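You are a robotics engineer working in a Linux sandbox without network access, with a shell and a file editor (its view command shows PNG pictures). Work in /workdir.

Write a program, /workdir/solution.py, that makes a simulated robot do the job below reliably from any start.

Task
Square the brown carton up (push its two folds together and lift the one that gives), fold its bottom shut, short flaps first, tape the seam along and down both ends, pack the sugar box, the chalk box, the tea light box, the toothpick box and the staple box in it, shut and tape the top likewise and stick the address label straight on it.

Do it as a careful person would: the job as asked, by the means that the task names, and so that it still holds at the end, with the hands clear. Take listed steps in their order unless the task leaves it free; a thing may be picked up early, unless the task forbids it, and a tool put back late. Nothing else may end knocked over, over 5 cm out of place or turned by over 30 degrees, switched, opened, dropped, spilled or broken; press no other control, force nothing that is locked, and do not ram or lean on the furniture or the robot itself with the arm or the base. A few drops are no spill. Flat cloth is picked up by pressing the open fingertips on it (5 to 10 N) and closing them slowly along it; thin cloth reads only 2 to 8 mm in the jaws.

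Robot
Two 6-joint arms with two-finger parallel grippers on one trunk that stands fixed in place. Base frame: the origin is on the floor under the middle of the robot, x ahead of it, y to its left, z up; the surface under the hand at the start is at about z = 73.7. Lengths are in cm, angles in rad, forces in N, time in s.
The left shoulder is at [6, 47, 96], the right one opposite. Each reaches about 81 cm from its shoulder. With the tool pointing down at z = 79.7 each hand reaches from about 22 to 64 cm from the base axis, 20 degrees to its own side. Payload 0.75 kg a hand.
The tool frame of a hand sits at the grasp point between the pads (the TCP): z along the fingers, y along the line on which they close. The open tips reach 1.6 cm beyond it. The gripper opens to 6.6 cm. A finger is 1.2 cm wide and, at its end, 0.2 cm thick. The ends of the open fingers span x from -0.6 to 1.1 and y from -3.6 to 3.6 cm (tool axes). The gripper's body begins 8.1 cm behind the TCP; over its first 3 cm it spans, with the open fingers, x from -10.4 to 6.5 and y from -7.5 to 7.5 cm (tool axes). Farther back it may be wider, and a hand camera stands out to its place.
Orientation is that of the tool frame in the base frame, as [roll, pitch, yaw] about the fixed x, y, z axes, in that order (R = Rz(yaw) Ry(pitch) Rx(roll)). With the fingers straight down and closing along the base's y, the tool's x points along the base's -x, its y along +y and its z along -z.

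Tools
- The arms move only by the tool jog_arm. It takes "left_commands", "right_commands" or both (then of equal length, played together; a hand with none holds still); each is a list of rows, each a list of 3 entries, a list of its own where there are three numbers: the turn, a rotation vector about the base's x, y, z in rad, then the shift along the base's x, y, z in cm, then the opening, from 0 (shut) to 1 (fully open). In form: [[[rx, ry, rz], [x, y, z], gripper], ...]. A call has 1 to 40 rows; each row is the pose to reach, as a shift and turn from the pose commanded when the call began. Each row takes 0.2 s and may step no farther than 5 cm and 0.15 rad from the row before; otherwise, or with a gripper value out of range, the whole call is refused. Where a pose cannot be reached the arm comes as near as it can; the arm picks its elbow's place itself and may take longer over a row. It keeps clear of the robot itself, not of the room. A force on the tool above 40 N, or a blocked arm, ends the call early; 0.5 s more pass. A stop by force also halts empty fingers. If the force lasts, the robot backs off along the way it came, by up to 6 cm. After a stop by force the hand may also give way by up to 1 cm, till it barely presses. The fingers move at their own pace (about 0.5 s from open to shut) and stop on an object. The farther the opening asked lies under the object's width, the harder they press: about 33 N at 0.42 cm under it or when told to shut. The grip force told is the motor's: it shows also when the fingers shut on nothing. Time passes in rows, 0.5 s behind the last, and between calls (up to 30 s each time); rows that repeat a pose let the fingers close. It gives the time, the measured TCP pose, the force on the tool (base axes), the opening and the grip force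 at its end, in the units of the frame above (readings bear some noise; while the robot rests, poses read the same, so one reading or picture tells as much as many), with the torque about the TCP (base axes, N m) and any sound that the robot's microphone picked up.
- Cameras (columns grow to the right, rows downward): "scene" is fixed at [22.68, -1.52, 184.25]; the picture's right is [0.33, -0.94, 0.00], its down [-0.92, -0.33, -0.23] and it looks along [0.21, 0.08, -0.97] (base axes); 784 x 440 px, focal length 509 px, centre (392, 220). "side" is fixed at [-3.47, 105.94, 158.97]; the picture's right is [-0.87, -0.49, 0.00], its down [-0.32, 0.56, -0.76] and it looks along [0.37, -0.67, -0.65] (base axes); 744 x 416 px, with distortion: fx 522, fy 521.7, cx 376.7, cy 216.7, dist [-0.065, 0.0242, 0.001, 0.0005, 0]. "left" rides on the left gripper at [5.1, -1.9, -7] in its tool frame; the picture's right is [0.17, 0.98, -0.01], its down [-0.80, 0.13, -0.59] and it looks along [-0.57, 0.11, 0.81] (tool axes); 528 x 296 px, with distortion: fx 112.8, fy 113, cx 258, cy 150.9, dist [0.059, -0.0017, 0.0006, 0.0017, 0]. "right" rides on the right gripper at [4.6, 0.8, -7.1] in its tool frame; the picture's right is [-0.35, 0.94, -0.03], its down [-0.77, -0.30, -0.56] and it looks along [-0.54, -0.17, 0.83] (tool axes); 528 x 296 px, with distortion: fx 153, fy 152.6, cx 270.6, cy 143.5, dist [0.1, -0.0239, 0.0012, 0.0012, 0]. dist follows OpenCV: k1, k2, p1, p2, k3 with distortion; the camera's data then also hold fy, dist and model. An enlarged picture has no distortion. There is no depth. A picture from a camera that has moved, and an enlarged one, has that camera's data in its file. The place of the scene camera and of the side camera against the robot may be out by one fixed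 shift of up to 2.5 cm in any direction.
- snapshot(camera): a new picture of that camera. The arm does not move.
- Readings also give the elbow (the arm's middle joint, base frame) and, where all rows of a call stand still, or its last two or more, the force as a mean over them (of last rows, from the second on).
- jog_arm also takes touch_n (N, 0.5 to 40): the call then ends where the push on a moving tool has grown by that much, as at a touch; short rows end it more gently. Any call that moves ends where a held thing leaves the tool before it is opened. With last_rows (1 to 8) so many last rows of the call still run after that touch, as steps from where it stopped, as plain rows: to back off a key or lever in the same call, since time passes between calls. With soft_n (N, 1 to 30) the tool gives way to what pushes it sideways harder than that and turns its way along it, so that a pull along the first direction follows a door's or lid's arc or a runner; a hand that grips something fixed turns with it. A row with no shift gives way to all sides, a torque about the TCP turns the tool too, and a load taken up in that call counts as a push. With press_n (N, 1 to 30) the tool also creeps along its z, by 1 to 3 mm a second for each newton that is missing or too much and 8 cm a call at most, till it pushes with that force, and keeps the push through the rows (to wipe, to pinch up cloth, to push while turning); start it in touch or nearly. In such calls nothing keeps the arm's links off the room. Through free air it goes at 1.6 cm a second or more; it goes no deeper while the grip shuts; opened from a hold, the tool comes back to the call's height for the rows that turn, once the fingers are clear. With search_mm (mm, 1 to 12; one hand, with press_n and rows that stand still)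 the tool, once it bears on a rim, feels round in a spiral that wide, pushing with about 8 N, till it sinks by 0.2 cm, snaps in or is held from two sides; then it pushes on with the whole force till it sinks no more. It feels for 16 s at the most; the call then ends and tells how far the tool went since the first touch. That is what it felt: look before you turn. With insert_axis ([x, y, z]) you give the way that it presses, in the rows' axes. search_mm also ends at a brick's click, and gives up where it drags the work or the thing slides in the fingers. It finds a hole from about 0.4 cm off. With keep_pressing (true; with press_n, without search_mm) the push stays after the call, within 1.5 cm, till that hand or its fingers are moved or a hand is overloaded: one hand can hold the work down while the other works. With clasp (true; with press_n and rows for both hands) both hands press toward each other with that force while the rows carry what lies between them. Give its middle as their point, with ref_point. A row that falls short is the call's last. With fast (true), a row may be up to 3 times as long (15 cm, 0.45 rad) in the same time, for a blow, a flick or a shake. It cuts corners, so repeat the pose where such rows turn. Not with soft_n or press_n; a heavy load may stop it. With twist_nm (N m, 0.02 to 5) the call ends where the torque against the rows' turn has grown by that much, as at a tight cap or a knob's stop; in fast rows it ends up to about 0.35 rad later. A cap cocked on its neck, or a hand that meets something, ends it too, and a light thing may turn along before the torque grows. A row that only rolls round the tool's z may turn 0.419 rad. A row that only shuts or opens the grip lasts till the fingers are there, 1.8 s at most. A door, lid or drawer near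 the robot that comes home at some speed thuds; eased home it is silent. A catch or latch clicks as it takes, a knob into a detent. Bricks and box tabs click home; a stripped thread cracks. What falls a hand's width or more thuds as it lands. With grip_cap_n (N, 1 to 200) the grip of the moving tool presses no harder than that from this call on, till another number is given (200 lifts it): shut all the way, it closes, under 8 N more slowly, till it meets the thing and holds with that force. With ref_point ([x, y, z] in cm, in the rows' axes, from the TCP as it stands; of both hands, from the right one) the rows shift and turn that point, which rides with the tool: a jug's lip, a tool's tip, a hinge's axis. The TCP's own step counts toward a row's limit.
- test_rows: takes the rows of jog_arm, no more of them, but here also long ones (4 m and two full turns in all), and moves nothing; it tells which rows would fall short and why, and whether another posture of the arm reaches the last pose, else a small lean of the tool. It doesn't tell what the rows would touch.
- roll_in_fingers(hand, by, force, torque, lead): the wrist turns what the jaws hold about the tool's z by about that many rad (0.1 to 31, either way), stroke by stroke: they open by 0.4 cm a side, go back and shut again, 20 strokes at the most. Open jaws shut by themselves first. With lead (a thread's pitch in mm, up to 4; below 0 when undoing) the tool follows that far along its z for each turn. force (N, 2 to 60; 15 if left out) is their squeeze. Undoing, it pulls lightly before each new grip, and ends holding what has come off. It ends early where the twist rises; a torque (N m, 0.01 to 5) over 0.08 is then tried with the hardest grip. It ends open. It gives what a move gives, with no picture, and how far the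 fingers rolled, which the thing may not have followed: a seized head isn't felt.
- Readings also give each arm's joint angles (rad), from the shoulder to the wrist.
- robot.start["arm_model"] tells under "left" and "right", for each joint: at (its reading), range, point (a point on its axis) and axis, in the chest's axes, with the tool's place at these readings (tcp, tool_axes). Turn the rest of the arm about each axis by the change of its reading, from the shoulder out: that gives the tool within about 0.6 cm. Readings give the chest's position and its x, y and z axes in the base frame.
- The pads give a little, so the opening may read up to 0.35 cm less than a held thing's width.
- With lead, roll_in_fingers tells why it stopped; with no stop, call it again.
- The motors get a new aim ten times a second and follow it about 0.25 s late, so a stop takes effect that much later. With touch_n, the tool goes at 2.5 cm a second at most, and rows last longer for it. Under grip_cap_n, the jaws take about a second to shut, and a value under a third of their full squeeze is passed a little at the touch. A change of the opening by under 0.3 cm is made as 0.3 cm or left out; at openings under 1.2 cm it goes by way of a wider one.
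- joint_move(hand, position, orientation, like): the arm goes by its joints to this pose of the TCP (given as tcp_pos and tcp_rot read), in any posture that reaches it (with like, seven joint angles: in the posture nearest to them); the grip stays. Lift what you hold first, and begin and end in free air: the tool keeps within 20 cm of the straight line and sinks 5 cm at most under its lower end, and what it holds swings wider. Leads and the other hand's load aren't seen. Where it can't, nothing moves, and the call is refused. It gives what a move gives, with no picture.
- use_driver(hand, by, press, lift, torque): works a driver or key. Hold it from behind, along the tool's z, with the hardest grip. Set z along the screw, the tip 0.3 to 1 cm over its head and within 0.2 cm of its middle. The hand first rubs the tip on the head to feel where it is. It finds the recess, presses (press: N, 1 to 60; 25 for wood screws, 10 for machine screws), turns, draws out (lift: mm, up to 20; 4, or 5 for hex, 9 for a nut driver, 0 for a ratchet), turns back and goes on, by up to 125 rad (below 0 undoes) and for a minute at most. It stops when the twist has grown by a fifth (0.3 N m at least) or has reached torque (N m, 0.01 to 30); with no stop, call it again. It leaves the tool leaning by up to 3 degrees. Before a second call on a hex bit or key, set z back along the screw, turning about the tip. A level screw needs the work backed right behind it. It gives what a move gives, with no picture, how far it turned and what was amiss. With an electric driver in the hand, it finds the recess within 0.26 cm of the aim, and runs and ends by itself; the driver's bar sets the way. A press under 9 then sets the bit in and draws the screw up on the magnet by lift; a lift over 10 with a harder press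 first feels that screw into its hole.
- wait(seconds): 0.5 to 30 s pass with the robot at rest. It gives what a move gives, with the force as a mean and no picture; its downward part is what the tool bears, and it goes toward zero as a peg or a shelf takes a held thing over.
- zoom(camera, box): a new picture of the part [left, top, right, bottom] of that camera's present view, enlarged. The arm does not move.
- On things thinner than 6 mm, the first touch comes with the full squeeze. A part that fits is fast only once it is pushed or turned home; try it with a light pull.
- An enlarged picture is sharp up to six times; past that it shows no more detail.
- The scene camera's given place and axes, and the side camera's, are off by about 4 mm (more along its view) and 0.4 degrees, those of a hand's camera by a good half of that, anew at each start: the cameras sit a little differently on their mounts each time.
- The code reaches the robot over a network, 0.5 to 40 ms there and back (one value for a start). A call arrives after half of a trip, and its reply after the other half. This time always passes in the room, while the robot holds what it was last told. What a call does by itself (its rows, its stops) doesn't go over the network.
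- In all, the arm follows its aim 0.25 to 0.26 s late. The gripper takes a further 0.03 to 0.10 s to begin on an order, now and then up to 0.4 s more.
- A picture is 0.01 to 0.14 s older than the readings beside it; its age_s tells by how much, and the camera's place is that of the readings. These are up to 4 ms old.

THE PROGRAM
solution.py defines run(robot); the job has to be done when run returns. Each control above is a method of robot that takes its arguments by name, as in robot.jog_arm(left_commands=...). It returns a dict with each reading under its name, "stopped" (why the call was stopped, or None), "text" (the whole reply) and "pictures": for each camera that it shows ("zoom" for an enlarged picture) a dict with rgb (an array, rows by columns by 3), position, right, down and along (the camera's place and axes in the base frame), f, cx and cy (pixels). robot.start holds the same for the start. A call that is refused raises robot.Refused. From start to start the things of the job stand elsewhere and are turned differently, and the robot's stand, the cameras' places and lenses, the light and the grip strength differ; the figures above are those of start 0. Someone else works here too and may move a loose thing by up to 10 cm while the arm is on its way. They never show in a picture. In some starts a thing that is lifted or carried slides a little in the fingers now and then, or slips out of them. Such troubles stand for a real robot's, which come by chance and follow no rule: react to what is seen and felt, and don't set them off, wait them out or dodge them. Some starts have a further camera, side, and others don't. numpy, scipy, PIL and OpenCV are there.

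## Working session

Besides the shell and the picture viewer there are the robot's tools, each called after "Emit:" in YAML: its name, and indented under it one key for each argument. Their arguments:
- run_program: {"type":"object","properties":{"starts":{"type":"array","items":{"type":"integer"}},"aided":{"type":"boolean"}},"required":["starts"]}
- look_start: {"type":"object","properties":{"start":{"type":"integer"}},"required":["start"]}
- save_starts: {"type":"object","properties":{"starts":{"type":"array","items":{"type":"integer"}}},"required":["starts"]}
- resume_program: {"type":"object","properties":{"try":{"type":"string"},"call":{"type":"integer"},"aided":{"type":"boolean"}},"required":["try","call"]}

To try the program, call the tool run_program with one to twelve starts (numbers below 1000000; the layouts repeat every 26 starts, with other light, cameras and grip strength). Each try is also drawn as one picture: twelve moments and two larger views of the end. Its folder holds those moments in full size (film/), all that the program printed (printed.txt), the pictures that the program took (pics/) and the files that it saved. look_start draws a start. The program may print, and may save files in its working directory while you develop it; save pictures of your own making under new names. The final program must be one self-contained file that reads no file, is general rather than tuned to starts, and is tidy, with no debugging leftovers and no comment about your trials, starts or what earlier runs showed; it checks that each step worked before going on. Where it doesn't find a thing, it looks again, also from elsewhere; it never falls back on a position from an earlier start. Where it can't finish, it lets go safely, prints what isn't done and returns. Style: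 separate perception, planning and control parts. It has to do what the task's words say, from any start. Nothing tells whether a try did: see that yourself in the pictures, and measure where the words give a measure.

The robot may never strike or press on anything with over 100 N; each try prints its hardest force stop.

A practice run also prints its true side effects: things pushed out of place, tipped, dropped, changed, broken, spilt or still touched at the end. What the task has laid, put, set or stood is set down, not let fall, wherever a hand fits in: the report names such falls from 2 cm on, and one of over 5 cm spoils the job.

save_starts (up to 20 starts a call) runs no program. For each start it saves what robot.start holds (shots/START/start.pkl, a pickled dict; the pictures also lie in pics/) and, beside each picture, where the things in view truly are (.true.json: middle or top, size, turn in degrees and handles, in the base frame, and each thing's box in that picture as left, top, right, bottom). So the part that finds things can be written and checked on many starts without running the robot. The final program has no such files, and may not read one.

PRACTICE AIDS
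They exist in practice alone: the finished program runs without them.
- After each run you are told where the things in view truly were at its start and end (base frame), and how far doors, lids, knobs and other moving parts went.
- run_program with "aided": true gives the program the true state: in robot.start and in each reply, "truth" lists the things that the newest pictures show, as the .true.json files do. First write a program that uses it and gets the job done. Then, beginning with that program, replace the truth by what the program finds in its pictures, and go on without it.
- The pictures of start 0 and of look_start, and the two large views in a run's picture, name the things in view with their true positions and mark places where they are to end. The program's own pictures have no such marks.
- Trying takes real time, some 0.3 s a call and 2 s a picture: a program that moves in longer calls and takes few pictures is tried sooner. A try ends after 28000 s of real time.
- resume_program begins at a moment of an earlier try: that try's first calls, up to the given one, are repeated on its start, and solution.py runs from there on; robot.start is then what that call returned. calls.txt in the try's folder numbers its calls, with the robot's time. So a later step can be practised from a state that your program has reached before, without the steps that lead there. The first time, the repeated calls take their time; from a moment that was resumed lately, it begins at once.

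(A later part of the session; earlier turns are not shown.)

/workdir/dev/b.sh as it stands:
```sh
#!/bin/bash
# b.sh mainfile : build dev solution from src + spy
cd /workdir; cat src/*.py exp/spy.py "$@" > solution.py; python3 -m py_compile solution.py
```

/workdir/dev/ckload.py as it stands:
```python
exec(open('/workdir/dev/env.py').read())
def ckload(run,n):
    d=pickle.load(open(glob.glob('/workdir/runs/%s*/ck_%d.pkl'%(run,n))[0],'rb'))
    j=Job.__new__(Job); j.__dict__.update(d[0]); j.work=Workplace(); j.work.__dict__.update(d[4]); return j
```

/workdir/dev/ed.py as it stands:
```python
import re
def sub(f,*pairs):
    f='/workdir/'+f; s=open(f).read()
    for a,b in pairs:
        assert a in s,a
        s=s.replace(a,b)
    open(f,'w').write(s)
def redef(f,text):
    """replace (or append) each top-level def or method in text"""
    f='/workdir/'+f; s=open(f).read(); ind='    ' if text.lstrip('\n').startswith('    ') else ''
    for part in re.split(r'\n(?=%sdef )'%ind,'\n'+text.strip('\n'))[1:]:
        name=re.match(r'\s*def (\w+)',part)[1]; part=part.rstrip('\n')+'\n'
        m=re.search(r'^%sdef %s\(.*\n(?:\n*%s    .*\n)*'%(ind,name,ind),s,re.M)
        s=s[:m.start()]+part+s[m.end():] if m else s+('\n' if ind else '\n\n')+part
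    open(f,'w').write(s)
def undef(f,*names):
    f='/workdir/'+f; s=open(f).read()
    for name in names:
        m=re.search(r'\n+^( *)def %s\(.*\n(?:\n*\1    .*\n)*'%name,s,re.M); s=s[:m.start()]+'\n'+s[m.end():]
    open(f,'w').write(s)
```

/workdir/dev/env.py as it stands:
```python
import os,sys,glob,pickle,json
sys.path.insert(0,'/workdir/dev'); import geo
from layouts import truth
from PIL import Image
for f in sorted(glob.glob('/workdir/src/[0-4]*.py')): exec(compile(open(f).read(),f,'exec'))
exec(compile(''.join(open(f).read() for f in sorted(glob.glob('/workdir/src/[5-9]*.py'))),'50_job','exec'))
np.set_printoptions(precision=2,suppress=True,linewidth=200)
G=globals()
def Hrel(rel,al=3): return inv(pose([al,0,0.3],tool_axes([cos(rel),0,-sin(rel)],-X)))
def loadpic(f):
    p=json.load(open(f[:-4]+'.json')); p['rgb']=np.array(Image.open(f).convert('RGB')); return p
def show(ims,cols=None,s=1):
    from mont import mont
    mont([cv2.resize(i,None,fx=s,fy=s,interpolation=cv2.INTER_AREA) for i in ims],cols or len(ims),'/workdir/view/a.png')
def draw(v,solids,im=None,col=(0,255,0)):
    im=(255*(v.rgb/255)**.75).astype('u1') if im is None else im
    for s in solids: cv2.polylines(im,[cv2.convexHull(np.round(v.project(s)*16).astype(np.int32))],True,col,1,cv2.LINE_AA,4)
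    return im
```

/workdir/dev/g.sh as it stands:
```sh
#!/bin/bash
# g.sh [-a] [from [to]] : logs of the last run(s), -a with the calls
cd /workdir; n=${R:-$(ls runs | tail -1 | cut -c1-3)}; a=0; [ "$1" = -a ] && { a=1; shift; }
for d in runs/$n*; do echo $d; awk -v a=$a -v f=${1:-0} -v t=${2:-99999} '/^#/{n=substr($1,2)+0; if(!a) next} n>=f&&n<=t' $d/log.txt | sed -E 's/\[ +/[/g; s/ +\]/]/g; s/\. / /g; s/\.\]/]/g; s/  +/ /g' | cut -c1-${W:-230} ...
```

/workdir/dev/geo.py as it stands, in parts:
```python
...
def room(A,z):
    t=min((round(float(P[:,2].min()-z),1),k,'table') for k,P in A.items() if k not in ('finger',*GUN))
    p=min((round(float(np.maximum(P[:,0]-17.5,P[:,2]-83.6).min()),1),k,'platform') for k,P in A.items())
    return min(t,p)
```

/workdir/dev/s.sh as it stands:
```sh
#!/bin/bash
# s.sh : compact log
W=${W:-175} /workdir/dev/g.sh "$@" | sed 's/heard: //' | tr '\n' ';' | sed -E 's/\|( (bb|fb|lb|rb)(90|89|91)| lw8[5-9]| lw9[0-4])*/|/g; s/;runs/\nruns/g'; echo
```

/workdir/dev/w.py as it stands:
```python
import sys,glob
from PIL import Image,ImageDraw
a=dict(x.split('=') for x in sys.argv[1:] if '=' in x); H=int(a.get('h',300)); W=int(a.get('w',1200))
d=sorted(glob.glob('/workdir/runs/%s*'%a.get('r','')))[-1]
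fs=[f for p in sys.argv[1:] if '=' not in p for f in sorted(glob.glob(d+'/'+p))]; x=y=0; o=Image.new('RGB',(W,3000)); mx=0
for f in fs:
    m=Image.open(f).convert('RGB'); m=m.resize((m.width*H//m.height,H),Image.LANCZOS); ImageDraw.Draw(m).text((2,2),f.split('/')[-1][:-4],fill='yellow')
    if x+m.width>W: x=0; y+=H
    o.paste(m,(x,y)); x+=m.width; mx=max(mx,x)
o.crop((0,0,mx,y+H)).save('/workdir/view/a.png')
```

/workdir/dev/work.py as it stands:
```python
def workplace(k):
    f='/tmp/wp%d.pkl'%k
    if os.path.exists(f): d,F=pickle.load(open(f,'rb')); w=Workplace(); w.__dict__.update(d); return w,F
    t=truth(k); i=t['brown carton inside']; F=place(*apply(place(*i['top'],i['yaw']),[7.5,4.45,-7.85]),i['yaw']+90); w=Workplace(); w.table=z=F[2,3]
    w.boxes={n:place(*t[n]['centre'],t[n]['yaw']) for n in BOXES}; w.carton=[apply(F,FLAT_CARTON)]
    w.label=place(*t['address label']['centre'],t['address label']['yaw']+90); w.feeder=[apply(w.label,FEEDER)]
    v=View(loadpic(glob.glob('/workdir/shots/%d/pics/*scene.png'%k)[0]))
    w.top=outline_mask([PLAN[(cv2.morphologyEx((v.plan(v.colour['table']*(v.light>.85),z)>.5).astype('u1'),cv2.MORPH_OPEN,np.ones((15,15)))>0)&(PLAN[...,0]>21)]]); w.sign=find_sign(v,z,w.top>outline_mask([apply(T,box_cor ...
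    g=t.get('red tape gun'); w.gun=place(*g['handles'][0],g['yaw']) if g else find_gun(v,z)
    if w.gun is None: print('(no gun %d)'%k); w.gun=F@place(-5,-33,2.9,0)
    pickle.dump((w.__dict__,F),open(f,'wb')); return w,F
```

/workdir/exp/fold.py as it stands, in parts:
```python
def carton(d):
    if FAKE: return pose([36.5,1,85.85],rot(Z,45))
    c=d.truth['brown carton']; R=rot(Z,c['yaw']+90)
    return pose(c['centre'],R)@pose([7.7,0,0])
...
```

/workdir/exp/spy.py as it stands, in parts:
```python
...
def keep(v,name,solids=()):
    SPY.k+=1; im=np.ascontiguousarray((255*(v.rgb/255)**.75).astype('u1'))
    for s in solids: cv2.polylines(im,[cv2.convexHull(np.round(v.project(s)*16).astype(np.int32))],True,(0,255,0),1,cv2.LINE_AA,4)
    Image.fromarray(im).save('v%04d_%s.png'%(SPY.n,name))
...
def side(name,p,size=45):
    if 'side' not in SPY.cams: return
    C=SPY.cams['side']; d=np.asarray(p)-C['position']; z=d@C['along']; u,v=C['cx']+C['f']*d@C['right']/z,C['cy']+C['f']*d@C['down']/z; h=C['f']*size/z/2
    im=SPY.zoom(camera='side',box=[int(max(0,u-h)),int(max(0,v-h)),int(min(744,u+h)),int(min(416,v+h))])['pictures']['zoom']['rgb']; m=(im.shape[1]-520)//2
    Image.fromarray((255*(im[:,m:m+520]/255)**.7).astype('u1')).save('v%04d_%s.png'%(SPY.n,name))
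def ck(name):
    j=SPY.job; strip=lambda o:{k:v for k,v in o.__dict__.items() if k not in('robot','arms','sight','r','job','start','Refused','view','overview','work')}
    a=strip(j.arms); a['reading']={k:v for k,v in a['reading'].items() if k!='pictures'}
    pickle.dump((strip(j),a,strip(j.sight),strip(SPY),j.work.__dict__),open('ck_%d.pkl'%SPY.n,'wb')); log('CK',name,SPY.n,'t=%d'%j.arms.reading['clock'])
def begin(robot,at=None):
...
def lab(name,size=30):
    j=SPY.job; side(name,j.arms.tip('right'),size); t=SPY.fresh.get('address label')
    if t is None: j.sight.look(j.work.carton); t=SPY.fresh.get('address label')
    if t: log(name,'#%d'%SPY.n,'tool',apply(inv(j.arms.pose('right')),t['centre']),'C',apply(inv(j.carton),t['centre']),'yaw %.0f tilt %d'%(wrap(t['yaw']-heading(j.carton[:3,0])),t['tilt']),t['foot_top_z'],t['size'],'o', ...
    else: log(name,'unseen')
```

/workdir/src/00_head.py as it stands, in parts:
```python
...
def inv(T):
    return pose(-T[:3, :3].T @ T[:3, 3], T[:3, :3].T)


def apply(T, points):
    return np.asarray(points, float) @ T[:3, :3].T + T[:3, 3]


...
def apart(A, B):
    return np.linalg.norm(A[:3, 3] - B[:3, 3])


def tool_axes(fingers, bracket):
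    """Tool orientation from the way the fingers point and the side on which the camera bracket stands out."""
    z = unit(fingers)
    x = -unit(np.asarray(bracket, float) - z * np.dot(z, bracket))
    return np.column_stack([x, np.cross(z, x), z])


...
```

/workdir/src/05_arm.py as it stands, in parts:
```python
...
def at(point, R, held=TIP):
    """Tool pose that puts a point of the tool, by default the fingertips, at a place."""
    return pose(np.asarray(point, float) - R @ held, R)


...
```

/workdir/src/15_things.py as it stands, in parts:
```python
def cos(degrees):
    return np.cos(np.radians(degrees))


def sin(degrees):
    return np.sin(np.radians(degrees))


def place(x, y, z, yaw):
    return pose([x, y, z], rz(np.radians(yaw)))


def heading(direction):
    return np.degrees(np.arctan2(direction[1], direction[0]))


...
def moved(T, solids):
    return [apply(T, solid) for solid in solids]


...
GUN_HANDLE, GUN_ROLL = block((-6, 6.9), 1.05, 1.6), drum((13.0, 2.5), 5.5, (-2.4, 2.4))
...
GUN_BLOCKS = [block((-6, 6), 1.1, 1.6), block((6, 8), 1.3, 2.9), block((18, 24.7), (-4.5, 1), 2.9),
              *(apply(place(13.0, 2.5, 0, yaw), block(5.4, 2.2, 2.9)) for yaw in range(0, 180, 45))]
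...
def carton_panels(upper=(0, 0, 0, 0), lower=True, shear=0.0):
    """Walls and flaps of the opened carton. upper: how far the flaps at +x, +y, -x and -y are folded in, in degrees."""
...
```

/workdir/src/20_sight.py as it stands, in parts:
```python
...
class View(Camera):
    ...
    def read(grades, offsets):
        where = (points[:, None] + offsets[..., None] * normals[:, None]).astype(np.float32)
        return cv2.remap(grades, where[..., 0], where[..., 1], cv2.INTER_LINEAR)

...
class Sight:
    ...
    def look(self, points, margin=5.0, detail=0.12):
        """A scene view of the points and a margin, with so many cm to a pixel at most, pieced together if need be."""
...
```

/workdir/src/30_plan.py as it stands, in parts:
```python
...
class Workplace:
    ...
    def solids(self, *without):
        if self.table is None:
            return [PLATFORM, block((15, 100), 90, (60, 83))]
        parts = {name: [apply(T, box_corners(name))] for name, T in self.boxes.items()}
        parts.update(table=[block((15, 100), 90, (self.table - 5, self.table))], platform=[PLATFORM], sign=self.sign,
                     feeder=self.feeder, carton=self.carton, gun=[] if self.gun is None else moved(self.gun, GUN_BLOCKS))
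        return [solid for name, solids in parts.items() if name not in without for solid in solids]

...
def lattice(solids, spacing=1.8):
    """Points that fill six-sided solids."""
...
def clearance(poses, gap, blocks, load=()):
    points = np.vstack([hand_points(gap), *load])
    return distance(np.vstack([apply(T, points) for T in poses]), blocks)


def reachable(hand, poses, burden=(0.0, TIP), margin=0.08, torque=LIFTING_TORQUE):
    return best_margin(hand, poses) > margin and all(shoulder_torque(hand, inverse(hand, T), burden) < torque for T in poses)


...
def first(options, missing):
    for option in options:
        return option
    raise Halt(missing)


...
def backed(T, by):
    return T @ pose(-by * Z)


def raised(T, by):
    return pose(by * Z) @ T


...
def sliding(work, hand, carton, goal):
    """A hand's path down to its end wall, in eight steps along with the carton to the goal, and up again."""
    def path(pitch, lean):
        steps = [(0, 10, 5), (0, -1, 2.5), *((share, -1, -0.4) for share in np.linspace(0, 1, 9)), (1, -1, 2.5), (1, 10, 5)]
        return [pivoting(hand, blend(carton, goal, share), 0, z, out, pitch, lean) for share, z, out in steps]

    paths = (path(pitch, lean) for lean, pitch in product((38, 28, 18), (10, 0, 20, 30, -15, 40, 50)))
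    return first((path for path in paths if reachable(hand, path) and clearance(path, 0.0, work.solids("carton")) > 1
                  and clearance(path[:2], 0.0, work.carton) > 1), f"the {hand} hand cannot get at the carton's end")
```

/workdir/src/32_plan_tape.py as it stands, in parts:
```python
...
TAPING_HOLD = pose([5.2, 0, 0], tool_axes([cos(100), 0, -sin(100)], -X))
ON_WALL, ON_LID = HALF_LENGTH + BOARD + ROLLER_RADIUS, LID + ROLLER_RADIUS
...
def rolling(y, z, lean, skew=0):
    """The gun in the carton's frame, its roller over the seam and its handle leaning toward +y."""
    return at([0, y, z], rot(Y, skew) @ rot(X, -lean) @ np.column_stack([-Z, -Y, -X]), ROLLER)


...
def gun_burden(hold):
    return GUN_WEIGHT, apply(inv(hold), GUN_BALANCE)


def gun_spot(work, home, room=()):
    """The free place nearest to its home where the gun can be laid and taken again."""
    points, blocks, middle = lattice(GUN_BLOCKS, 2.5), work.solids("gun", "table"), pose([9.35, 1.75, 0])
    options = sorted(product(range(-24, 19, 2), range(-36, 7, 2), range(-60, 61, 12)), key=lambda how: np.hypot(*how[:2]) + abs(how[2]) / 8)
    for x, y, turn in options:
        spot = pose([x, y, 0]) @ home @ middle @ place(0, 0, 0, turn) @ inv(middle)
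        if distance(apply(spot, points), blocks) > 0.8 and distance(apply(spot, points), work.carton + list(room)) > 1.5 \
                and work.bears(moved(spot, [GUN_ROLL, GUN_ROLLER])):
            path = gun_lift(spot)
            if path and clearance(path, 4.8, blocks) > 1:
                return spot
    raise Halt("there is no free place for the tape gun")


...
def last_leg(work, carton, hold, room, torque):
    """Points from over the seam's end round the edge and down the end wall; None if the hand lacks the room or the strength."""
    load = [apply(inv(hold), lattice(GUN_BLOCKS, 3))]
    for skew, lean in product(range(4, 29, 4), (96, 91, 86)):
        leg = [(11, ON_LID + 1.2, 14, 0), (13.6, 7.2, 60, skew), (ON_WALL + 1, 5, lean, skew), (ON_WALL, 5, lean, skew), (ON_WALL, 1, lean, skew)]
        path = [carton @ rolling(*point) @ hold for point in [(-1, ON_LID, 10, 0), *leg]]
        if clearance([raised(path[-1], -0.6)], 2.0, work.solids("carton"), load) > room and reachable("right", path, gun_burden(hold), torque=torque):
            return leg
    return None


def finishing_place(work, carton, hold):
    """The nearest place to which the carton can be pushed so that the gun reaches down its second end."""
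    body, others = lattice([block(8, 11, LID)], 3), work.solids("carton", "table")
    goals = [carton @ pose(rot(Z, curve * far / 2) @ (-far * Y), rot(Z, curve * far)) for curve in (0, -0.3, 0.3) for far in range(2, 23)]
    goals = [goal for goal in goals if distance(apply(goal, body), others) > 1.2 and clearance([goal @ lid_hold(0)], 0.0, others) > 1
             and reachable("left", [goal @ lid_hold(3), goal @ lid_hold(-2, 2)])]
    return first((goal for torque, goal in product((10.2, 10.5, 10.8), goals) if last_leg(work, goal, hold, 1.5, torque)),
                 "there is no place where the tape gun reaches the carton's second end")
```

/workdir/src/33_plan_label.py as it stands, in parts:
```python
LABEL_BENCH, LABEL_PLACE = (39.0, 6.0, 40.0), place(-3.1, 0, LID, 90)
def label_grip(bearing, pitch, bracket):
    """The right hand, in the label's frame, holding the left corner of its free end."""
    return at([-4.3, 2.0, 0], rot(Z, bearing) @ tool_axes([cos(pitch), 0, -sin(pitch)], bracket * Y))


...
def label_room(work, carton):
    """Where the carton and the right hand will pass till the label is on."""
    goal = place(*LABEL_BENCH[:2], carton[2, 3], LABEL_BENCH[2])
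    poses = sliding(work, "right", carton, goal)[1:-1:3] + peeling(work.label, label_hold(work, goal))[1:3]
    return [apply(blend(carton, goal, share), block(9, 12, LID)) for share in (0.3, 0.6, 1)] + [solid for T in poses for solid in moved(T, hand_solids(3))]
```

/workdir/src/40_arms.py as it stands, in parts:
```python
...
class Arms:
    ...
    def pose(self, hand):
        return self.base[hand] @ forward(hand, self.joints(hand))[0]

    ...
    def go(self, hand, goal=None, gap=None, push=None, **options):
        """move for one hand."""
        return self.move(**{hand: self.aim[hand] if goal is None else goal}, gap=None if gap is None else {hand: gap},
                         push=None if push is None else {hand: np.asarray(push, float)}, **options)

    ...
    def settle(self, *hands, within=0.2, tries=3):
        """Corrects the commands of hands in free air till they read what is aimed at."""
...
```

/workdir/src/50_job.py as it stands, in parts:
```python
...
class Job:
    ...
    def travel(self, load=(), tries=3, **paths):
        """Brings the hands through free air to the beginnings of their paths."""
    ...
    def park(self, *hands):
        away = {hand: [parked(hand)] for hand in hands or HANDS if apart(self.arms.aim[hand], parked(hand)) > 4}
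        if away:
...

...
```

View /workdir/view/a.png

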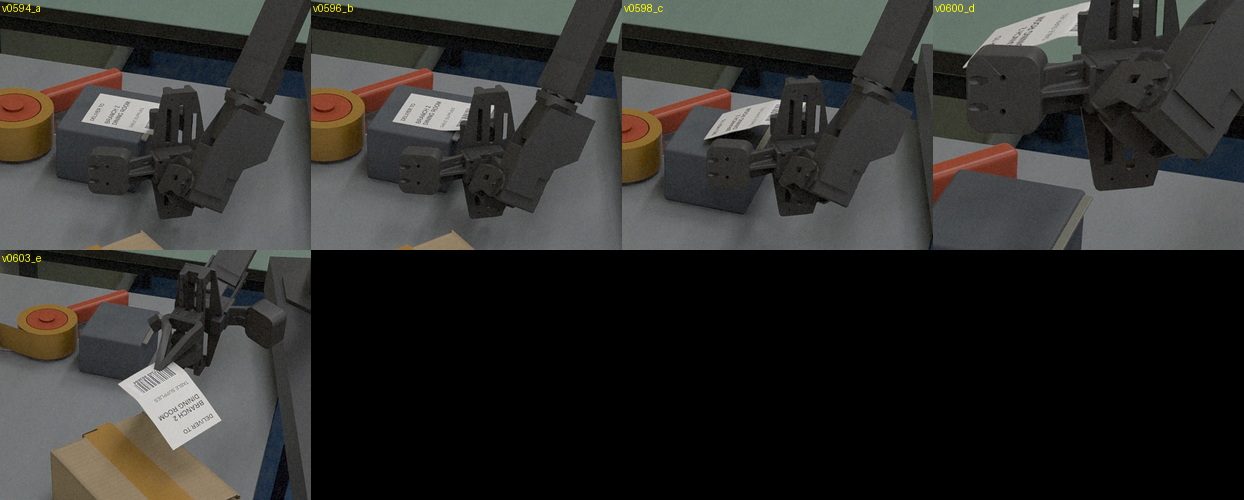

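```bash
cd /workdir; cat >> src/33_plan_label.py <<'E'


def dabbing(x, y, up):
    """The shut left hand over a point of the laid label."""
    return at([x, y, up], tool_axes([-sin(25), 0, -cos(25)], -X), [-0.6, 0, 1.6])
E
cat > exp/m3.py <<'E'
def main(robot):
    j=begin(robot,('100',603)); A=j.arms; w=j.work
    L=j.carton@LABEL_PLACE; g=label_grip(-60,0,1)
    A.go('right',L@pose([1.2,0,7])@g,speed=6); A.settle('right'); lab('a',20); keep(j.sight.look(w.carton,2,.08),'a2')
    for x,z in ((1.2,4.5),(.7,3),(0,1.4)): A.go('right',L@pose([x,0,z])@g,speed=3); lab('b',20)
    ck('laid')
    j.travel(left=[L@dabbing(4,0,6)]); A.go('left',L@dabbing(4,0,0),speed=5); A.go('left',push=-8*Z); lab('c',20)
    A.go('right',L@pose([0,0,2.1])@g,gap=1.5,hold=3,speed=2); lab('d',20)
    A.go('right',backed(A.aim['right'],4),speed=3); lab('e',20)
    A.go('right',raised(backed(A.aim['right'],2),5)); A.go('left',L@dabbing(4,0,6),push=0*Z); j.park(); side('e2',L[:3,3],20); lab('f'); keep(j.sight.look(w.carton,2,.08),'e3'); ck('off')
E
dev/b.sh exp/m3.py
```

```text
(no output)
```

Emit:
resume_program:
  try: "100_start18"
  call: 603
  aided: true

```text
start 18: the program ran to its end; ended at 1276 s after 22 calls; force stops 0; side effects: none; picture: runs/101_start18/film.png
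truly, at the start (base frame, cm): brown carton middle [46.1, 15.1, 74.1], turned -104.0 degrees; sugar box middle [58.1, 31.8, 75.7], turned 43.0 degrees; brown carton inside top [41.8, 16.2, 81.8], turned -104.0 degrees; chalk box middle [65.6, 15.1, 75.0], turned 61.0 degrees; tea light box middle [50.9, 48.5, 75.6], turned -110.0 degrees; toothpick box middle [45.1, 36.9, 75.6], turned 15.0 degrees; staple box middle [64.5, 41.4, 75.2], turned -37.0 degrees; address label middle [41.4, -36.5, 81.4], turned -104.0 degrees; brown carton back bottom flap middle [33.9, 2.7, 75.0], turned to 0.0 degrees (shut 90.0, open 0.0); brown carton back wall middle [42.5, 0.5, 75.0], turned to 178.0 degrees (shut 90.0, open 0.0); red tape gun middle [38.6, -18.1, 76.8], turned 13.0 degrees; brown carton front bottom flap middle [37.5, 17.2, 74.1], turned to 0.0 degrees (shut 90.0, open 0.0); brown carton back top flap middle [51.1, -1.6, 75.0], turned to 0.0 degrees (shut 90.0, open 0.0); brown carton left bottom flap middle [38.6, 20.1, 74.7], turned to 0.0 degrees (shut 90.0, open 0.0); brown carton left wall middle [46.9, 18.0, 74.7], turned to 2.0 degrees (shut 90.0, open 0.0); brown carton front top flap middle [54.8, 12.9, 74.1], turned to 0.0 degrees (shut 90.0, open 0.0)
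truly, at the end (base frame, cm): brown carton middle [44.6, 11.0, 79.2], turned -52.0 degrees; brown carton inside top [38.5, 6.3, 74.7], turned -52.0 degrees; address label middle [35.6, 3.0, 84.5], turned 39.0 degrees
truly, parts that move: brown carton back bottom flap turns from 90 (shut) to 0 (open) degrees: 0 at the start, 0 to 0 on the way, 0 at the end; brown carton back wall turns from 90 (shut) to 0 (open) degrees: 178 at the start, 92.6 to 178 on the way, 92.6 at the end; brown carton front bottom flap turns from 90 (shut) to 0 (open) degrees: 0 at the start, 0 to 0 on the way, 0 at the end; brown carton back top flap turns from 90 (shut) to 0 (open) degrees: 0 at the start, 0 to 90.2 on the way, 90.2 at the end; brown carton left bottom flap turns from 90 (shut) to 0 (open) degrees: 0 at the start, 0 to 0 on the way, 0 at the end; brown carton left wall turns from 90 (shut) to 0 (open) degrees: 2 at the start, 2 to 87.4 on the way, 87.4 at the end; brown carton front top flap turns from 90 (shut) to 0 (open) degrees: 0 at the start, 0 to 90.3 on the way, 90.2 at the end; brown carton left top flap turns from 90 (shut) to 0 (open) degrees: 90 at the start, 89.9 to 90 on the way, 89.9 at the end
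```

```bash
cd /workdir && dev/s.sh | sed 's/\[7.6, 11.4, 0.0\]//g'; python3 dev/w.py w=1500 h=230 'v*_[abcde]*.png' 2>&1 | tail -1
```

```text
runs/101_start18;a #605 tool [-2.6 1.4 4.4] C [-4.1 0.6 10.8] yaw 2 tilt 19 [88.9, 91.7]  o 0.0;b #608 tool [-2.5 1.4 4.5] C [-4.1 0.8 8.3] yaw 2 tilt 18 [86.4, 89.2]  o 0.0;b #610 tool [-2.5 1.2 4.5] C [-4.1 0.2 6.9] yaw 2 tilt 18 [85.0, 87.7]  o 0.0;b #612 tool [-2.6 0.8 4.5] C [-4.1 -0.4 5.8] yaw 2 tilt 12 [84.4, 86.1]  o 0.0;CK laid 612 t=1253;c #616 tool [-2.6 0.8 4.5] C [-4.1 -0.4 5.8] yaw 2 tilt 14 [84.4, 86.2]  o 0.0;d #618 tool [-2.7 1.5 4.6] C [-4 -0.4 5.7] yaw 2 tilt 13 [84.4, 86.1]  o 1.5;e #620 tool [-2.7 2 8.5] C [-4.1 -0.4 5.2] yaw 2 tilt 3 [84.4, 84.9]  o 1.5;FAIL [('lab', 1992), ('side', 1951), ('call', 1915), ('call', 68), ('_answer', 54)] Refused: -30 is not a number from 0 to 416;
```

View /workdir/view/a.png

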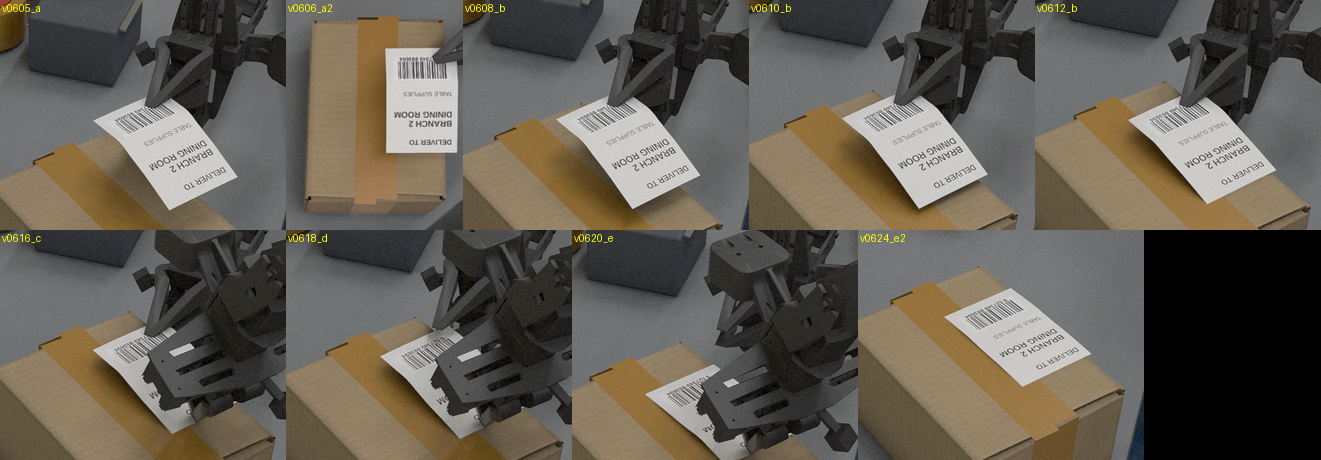

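```bash
cd /workdir; python3 - <<'E'
exec(open('dev/ed.py').read())
redef('src/32_plan_tape.py','''
def first_leg(work, carton, hold, room):
    """Points up the end wall at which the tape begins, with the gun as square to it as may be; None if the hand lacks the room."""
    for lean, skew in product((-80, -66, -61), (0, 7, 14)):
        leg = [(-ON_WALL, 2.5 + up, max(-80, lean - 2.5 * up), skew) for up in (0, 1.8, 3.5)]
        guns = [carton @ pose(-back * Y) @ rolling(*point) for point in leg for back in (0, 1.8)]
        if apply(guns[0], GUN_ROLL)[:, 2].min() > work.table + 0.7 and reachable("right", [gun @ hold for gun in guns], gun_burden(hold)) \\
                and clearance([gun @ hold for gun in guns], 2.0, work.solids("carton", "table", "gun"), gun_load(hold)) > room:
            return leg
    return None
def starting_places(work, carton):
    """Places for the carton, the nearest first, at which the tape can be begun and from which it can be finished."""
    places = [place(x, y, carton[2, 3], yaw) for x, y, yaw in product((36, 38), (0.5, 3, 5.5, 8), (45, 52, 59))]
    for T in [carton] + sorted(places, key=lambda T: apart(T, carton)):
        if first_leg(work, T, TAPING_HOLD, 1.5 if T is carton else 2.5) and finishing_place(work, T, TAPING_HOLD) is not None:
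            yield T
''')
sub('src/32_plan_tape.py',('''def gun_spot(''','''def gun_load(hold):
    return [apply(inv(hold), lattice(GUN_BLOCKS, 3))]


def gun_spot('''),('''    load = [apply(inv(hold), lattice(GUN_BLOCKS, 3))]
    for skew, lean in product(range(4, 29, 4), (96, 91, 86)):''','''    for skew, lean in product((4, 8, 12, 15), (96, 91, 86)):'''),('work.solids("carton"), load)','work.solids("carton", "gun"), gun_load(hold))'),
('work.solids("carton", "table")\n','work.solids("carton", "table", "gun")\n'),
('''    return first((goal for torque, goal in product((10.2, 10.5, 10.8), goals) if last_leg(work, goal, hold, 1.5, torque)),
                 "there is no place where the tape gun reaches the carton's second end")''','''    return next((goal for torque, goal in product((10.2, 10.5, 10.8), goals) if last_leg(work, goal, hold, 1.5, torque)), None)'''),
('reaches down its second end."""','reaches down its second end; None if there is none."""'))
sub('src/30_plan.py',('''    def path(pitch, lean):
        steps = [(0, 10, 5), (0, -1, 2.5), *((share, -1, -0.4) for share in np.linspace(0, 1, 9)), (1, -1, 2.5), (1, 10, 5)]
''','''    def path(z, pitch, lean):
        steps = [(0, 11, 4), (0, z, 2), *((share, z, -0.4) for share in np.linspace(0, 1, 9)), (1, z, 2), (1, 11, 4)]
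'''),('path(pitch, lean) for lean, pitch in product((38, 28, 18),','path(z, pitch, lean) for z, lean, pitch in product((-1, 2.5), (38, 28, 18),'))
E
cat > /tmp/t.py <<'E'
exec(open('/workdir/dev/ckload.py').read()); exec(open('/workdir/dev/work.py').read())
import time
f=lambda T:'%.0f,%.0f,%.0f'%(*T[:2,3],heading(T[:3,0]))
for k in range(26):
    w,F=workplace(k); w.boxes={}; w.gun=None; C=place(35.5,-.2,w.table+5.45,42); t=time.time()
    S=next(starting_places(w,C),None)
    if S is None: print(k,'none'); continue
    l=first_leg(w,S,TAPING_HOLD,1.2); E=finishing_place(w,S,TAPING_HOLD); w.carton=moved(E,carton_panels((90,)*4,False))
    try: label_room(w,E); r=''
    except Halt as e: r=e
    print(k,'' if S is C else f(S),l[0][2:],f(E),last_leg(w,E,TAPING_HOLD,.8,11)[-1][2:],r,'%ds'%(time.time()-t),end=' | ')
E
python3 /tmp/t.py
```

```text
0 38,3,45 (-66.0, 0) 51,-10,45 (86, 12)  14s | 1  (-66.0, 7) 46,-13,37 (86, 12)  2s | 2  (-66.0, 0) 46,-13,37 (86, 12)  2s | 3 36,3,45 (-66.0, 0) 52,-12,52 (86, 12)  5s | 4  (-66.0, 0) 46,-13,37 (86, 12)  2s | 5 38,0,45 (-66.0, 0) 49,-11,40 (86, 12)  7s | 6  (-66.0, 0) 46,-13,37 (86, 12)  2s | 7 none
8 none
9 36,0,45 (-66.0, 0) 47,-12,40 (86, 12)  3s | 10 36,0,52 (-66.0, 7) 51,-11,52 (86, 12)  0s | 11  (-66.0, 0) 46,-13,37 (86, 12)  2s | 12  (-66.0, 0) 48,-14,42 (86, 12)  0s | 13  (-66.0, 0) 46,-13,37 (86, 12)  2s | 14 none
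15  (-66.0, 0) 46,-13,37 (86, 12)  2s | 16  (-66.0, 0) 46,-13,37 (86, 12)  2s | 17  (-66.0, 0) 46,-13,37 (86, 12)  1s | 18 38,0,45 (-66.0, 7) 50,-12,45 (86, 12)  5s | 19 36,6,45 (-61.0, 7) 51,-8,51 (86, 8)  1s | 20  (-66.0, 0) 46,-13,37 (86, 12)  1s | 21 none
22 36,0,45 (-66.0, 7) 49,-12,45 (86, 12)  0s | 23  (-66.0, 0) 46,-13,37 (86, 12)  1s | 24  (-66.0, 0) 46,-13,37 (86, 12)  1s | 25 36,0,45 (-66.0, 0) 47,-12,40 (86, 12)  3s | 
```

```bash
cd /workdir && R=096 dev/g.sh -a 539 549 | sed -E 's/\|.*//' | grep -v ' l \['; R=097 dev/g.sh -a 564 567 | sed -E 's/\|.*//'; python3 - <<'E'
exec(open('/workdir/dev/ckload.py').read()); exec(open('/workdir/dev/work.py').read())
print([round(workplace(k)[0].table,1).item() for k in range(26)])
E
```

```text
runs/096_start18
#539 r [28.8 14.3 88.2] e [-0.1 -0 -0.4] F [-1 -4 -1] o 2.2 R [-0.3 13.2 4.1] 
 !539 heard: rip
 held#544 [5.2 0 -0.3] rel109 tw1 ca-0 G[4.2 0 -0.2] rel109 tw1 ca-0 R[0.3 12.1 3.2] ln82
#545 r [28.9 14.5 88.2] e [0.1 -0 -0.4] F [0 -5 -1] o 2.2 R [-0.1 13.1 4.2] 
#546 r [28.4 14.1 87.9] e [-1 0.3 -0.7] F [-2 12 -9] o 2.2 R [-0.5 13 3.8] 
 !546 heard: rip
#547 r [28.5 14 84.4] e [-0.9 0.3 -0.2] F [-7 2 0] o 2.2 R [-0.4 12.9 0.3] 
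 !547 heard: rip
#548 r [28.7 14.3 84.2] e [-0.1 -0.2 -0.4] F [-2 -6 -2] o 2.2 R [-0.3 13.1 0.2] 
runs/097_start18
#564 r [29.6 14.1 88] e [0.1 -0.2 -0.4] F [-1 -5 -2] o 2.2 R [-0.3 13 4.2] 
#565 r [29.4 13.5 87.5] e [-0.7 0 -0.9] F [-2 11 -9] o 2.2 R [-0.6 12.6 3.6] 
 !565 heard: rip
#566 r [29.6 13.6 84.3] e [-0.5 0.1 -0.1] F [-6 1 0] o 2.2 R [-0.4 12.6 0.3] 
 !566 heard: rip
#567 r [29.6 14 83.8] e [0.1 -0.3 -0.6] F [-2 -6 -2] o 2.2 R [-0.4 12.9 0] 
[73.8, 74.2, 74.4, 73.9, 74.2, 74.0, 74.4, 73.2, 73.2, 74.1, 74.6, 74.2, 75.0, 74.2, 73.2, 74.8, 74.6, 74.4, 74.0, 74.9, 74.4, 73.9, 74.4, 74.2, 74.4, 74.1]
```

```bash
cd /workdir && sed -n '/^def climb/,/^def trace/p;/^def find_gun/,/^def find_label/p' src/20_sight.py; sed -n '/^class Sight/,$p' src/20_sight.py; python3 dev/w.py r=096 w=1400 h=330 'v*_gun.png'
```

```text
def climb(score, start, steps, rounds=2):
    """The numbers near the start that give the highest score."""
    best, steps = np.array(start, float), np.array(steps, float)
    for lap in range(rounds):
        simplex = np.vstack([np.zeros(len(best)), np.eye(len(best)) * (-0.5) ** lap])
        best = best + steps * optimize.minimize(lambda u: -score(*(best + u * steps)), simplex[0], method="Nelder-Mead",
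                                                options={"initial_simplex": simplex, "xatol": 0.03, "fatol": np.inf}).x
    return best


def trace(view, own, other, solids, reach):
def find_gun(view, table):
    red, amber = (view.plan(view.colour[kind], table + 5) for kind in ("red", "amber"))
    match, x, y, yaw = search([(red, [GUN_HANDLE]), (red, [GUN_HUB]), (np.maximum(red, amber), [GUN_ROLL])], range(-180, 180, 6))
    return fit_lying_gun(view, place(x, y, table + GUN_HEIGHT, yaw)) if match > 0.6 else None


def gun_match(view):
    """A function that tells how well the picture shows the tape gun at a pose."""
    red = 2 * view.colour["red"] + view.colour["dark"] - 1
    roll = red + 2 * view.colour["amber"]
    return lambda T: 2 * view.total(red, [apply(T, GUN_HANDLE)]) + view.total(roll, [apply(T, GUN_ROLL)])


def fit_lying_gun(view, guess):
    match, middle = gun_match(view), pose([9, 0, 0])

    def T(x, y, yaw):
        return guess @ middle @ place(x, y, 0, yaw) @ inv(middle)

    found = T(*climb(lambda *p: match(T(*p)), [0, 0, 0], [0.6, 0.6, 4]))
    return found if view.share(view.colour["red"], moved(found, [GUN_HANDLE, GUN_HUB])) > 0.6 else None


def fit_held_gun(view, tool, hold):
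    """The tool's pose in the frame of the gun, which may have swung and slid in the fingers. None if it isn't seen."""
    red = (2 * view.colour["red"] - 0.7) * view.open
    tape = red + (2 * view.colour["amber"] + 0.3 * view.colour["brown"]) * view.open
    per_cm = view.focal / np.linalg.norm(tool[:3, 3] - view.position)

    def held(swing, twist, along, deeper):
        return pose(hold[:3, 3] + [0.7 * along, 0, 0.3 * deeper], rot(Y, 12 * swing) @ rot(Z, twist) @ hold[:3, :3])

    def match(*slip):
        gun = tool @ inv(held(*slip))
        plated = apply(inv(gun), view.position)[2] < 0
        shown = 1 - plated * view.paint([apply(gun, GUN_PLATE)])
        return (view.total(red, [apply(gun, GUN_HANDLE)]) + view.total(tape * shown, moved(gun, [GUN_ROLL, GUN_ROLLER]))) / per_cm ** 2

    start = max(([swing, 0, 0, 0] for swing in np.arange(-3, 2.1, 0.5)), key=lambda slip: match(*slip))
    slip = climb(lambda *slip: match(*slip) - 0.5 * np.dot(slip, slip), start, [0.3, 0.5, 0.5, 0.5])
    return held(*slip) if match(*slip) > 20 else None


def find_label(view, table):
class Sight:
    """Takes the pictures."""

    def __init__(self, robot, arms):
        self.robot, self.arms, self.picture, self.correction = robot, arms, robot.start["pictures"]["scene"], pose()
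        self.grey = View(self.picture).grey
        self.frames = both(lambda hand: [0, 0, *robot.start["pictures"][hand]["rgb"].shape[1::-1]])

    def from_hand(self, hand):
        return View(self.robot.zoom(camera=hand, box=self.frames[hand])["pictures"]["zoom"], self.arms.camera_correction(hand))

    def look(self, points, margin=5.0, detail=0.12):
        """A scene view of the points and a margin, with so many cm to a pixel at most, pieced together if need be."""
        camera, size = Camera(self.picture, self.correction), np.array(self.picture["rgb"].shape[1::-1])
        points = np.vstack(points)
        per_cm, pixels = camera.focal / np.linalg.norm(points.mean(axis=0) - camera.position), camera.project(points)
        low = np.clip(pixels.min(axis=0) - margin * per_cm, 0, size - 20)
        high = np.clip(pixels.max(axis=0) + margin * per_cm, low + 20, size)
        scale = np.clip(max(1 / (per_cm * detail), np.min(size / (high - low + 5))), 1, 6)
        tile, extent = np.round(size / scale), tuple(np.ceil((high - low) * scale).astype(int).tolist())
        centre = (camera.centre + 0.5 - low) * scale
        whole = dict(self.picture, rgb=np.zeros((*extent[::-1], 3), np.uint8), f=camera.focal * scale, cx=centre[0], cy=centre[1])
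        counts = np.ceil((high - low) / (tile - 3)).astype(int)
        for index in np.ndindex(*counts):
            corner = np.clip(np.round(low + (high - low) * (np.array(index) + 0.5) / counts - tile / 2), 0, size - tile)
            part = self.robot.zoom(camera="scene", box=[int(edge) for edge in (*corner, *(corner + tile))])["pictures"]["zoom"]
            k = whole["f"] / part["f"]
            onto = [[k, 0, whole["cx"] - 0.5 - k * (part["cx"] - 0.5)], [0, k, whole["cy"] - 0.5 - k * (part["cy"] - 0.5)]]
            cv2.warpAffine(np.ascontiguousarray(part["rgb"]), np.array(onto), extent, whole["rgb"], borderMode=cv2.BORDER_TRANSPARENT)
        return View(whole, self.correction, self.grey).hide(self.arms.solids())
```

View /workdir/view/a.png

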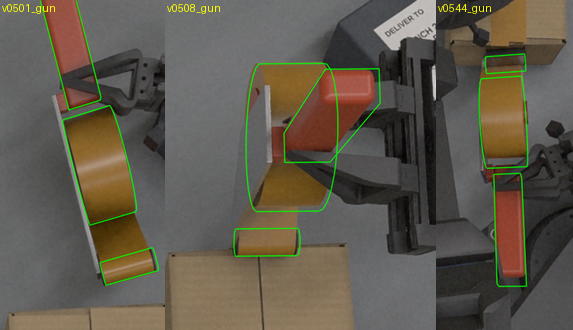

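```bash
cd /workdir && (R=096 dev/g.sh -a 509 514; R=096 dev/g.sh -a 528 536; R=097 dev/g.sh -a 524 531) | sed -E 's/\|.*//; s/ r \[[^]]*\]//; s/o 2.. //' | grep -v ' l \[' | tr '\n' ' ' | sed 's/ *![0-9]* heard://g'
```

```text
runs/096_start18 #509 e [-0.2 -0 -0.2] F [-2 -3 1] R [-0.2 -9.6 7.1]  #510 e [-0 -0.1 0.6] F [0 -1 10] R [0.2 -9.7 6.9] rip #511 e [0.4 -0.5 0.6] F [-2 -4 10] R [0.3 -7.5 7] rip #512 e [0.5 -0.5 0.7] F [-2 -3 8] R [0.4 -4.5 7] rip #513 e [0.5 -0.4 0.6] F [-2 -4 8] R [0.4 -1.3 7] rip CK half 513 t=1068 #514 e [-0.1 -0.1 -0.5] F [2 5 -8] R [-0.4 -1.3 7.7] rip runs/096_start18 #528 e [-0 0 -0.2] F [-4 -3 0] R [-0.2 -0.1 7]  #529 e [-0.1 -0 0.6] F [-2 -1 9] R [0.2 -0.2 7]  #530 e [-0 -0 0.6] F [-2 -2 9] R [0.2 -0.1 7]  #531 e [-0.1 -0.1 0.6] F [-3 -1 9] R [0.2 -0.1 7]  #532 e [-0.1 -0.1 0.6] F [-3 -2 10] R [0.2 -0.1 6.9]  #533 e [-0.1 -0 0.6] F [-1 -2 10] R [0.2 -0.1 6.9]  #534 e [0.7 -0.8 0.7] F [0 -4 13] R [0.3 1.6 7.1] rip #535 e [0.7 -0.8 0.6] F [0 -4 11] R [0.3 5 7] rip #536 e [0.5 -0.7 0.6] F [-1 -3 12] R [0.2 8.6 7] rip runs/097_start18 #524 e [0.1 -0.3 0.1] F [3 4 -3] R [-0 -9.8 7.3] rip #525 e [-0 -0.3 0.8] F [-1 -3 11] R [0.2 -9.9 7.2]  #526 e [-0 -0.3 0.8] F [0 -2 11] R [0.2 -9.9 7.2]  #527 e [-0 -0.3 0.9] F [-1 -2 12] R [0.2 -9.9 7.2]  #528 e [-0.1 -0.2 0.9] F [0 -1 11] R [0.3 -9.9 7.3]  #529 e [-0.1 -0.1 0.9] F [0 0 10] R [0.3 -9.8 7.3]  #530 e [0.6 -0.8 0.9] F [0 -3 12] R [0.3 -8.1 7.2] rip #531 e [0.6 -0.6 0.9] F [0 -5 12] R [0.5 -4.8 7.3] rip 
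```

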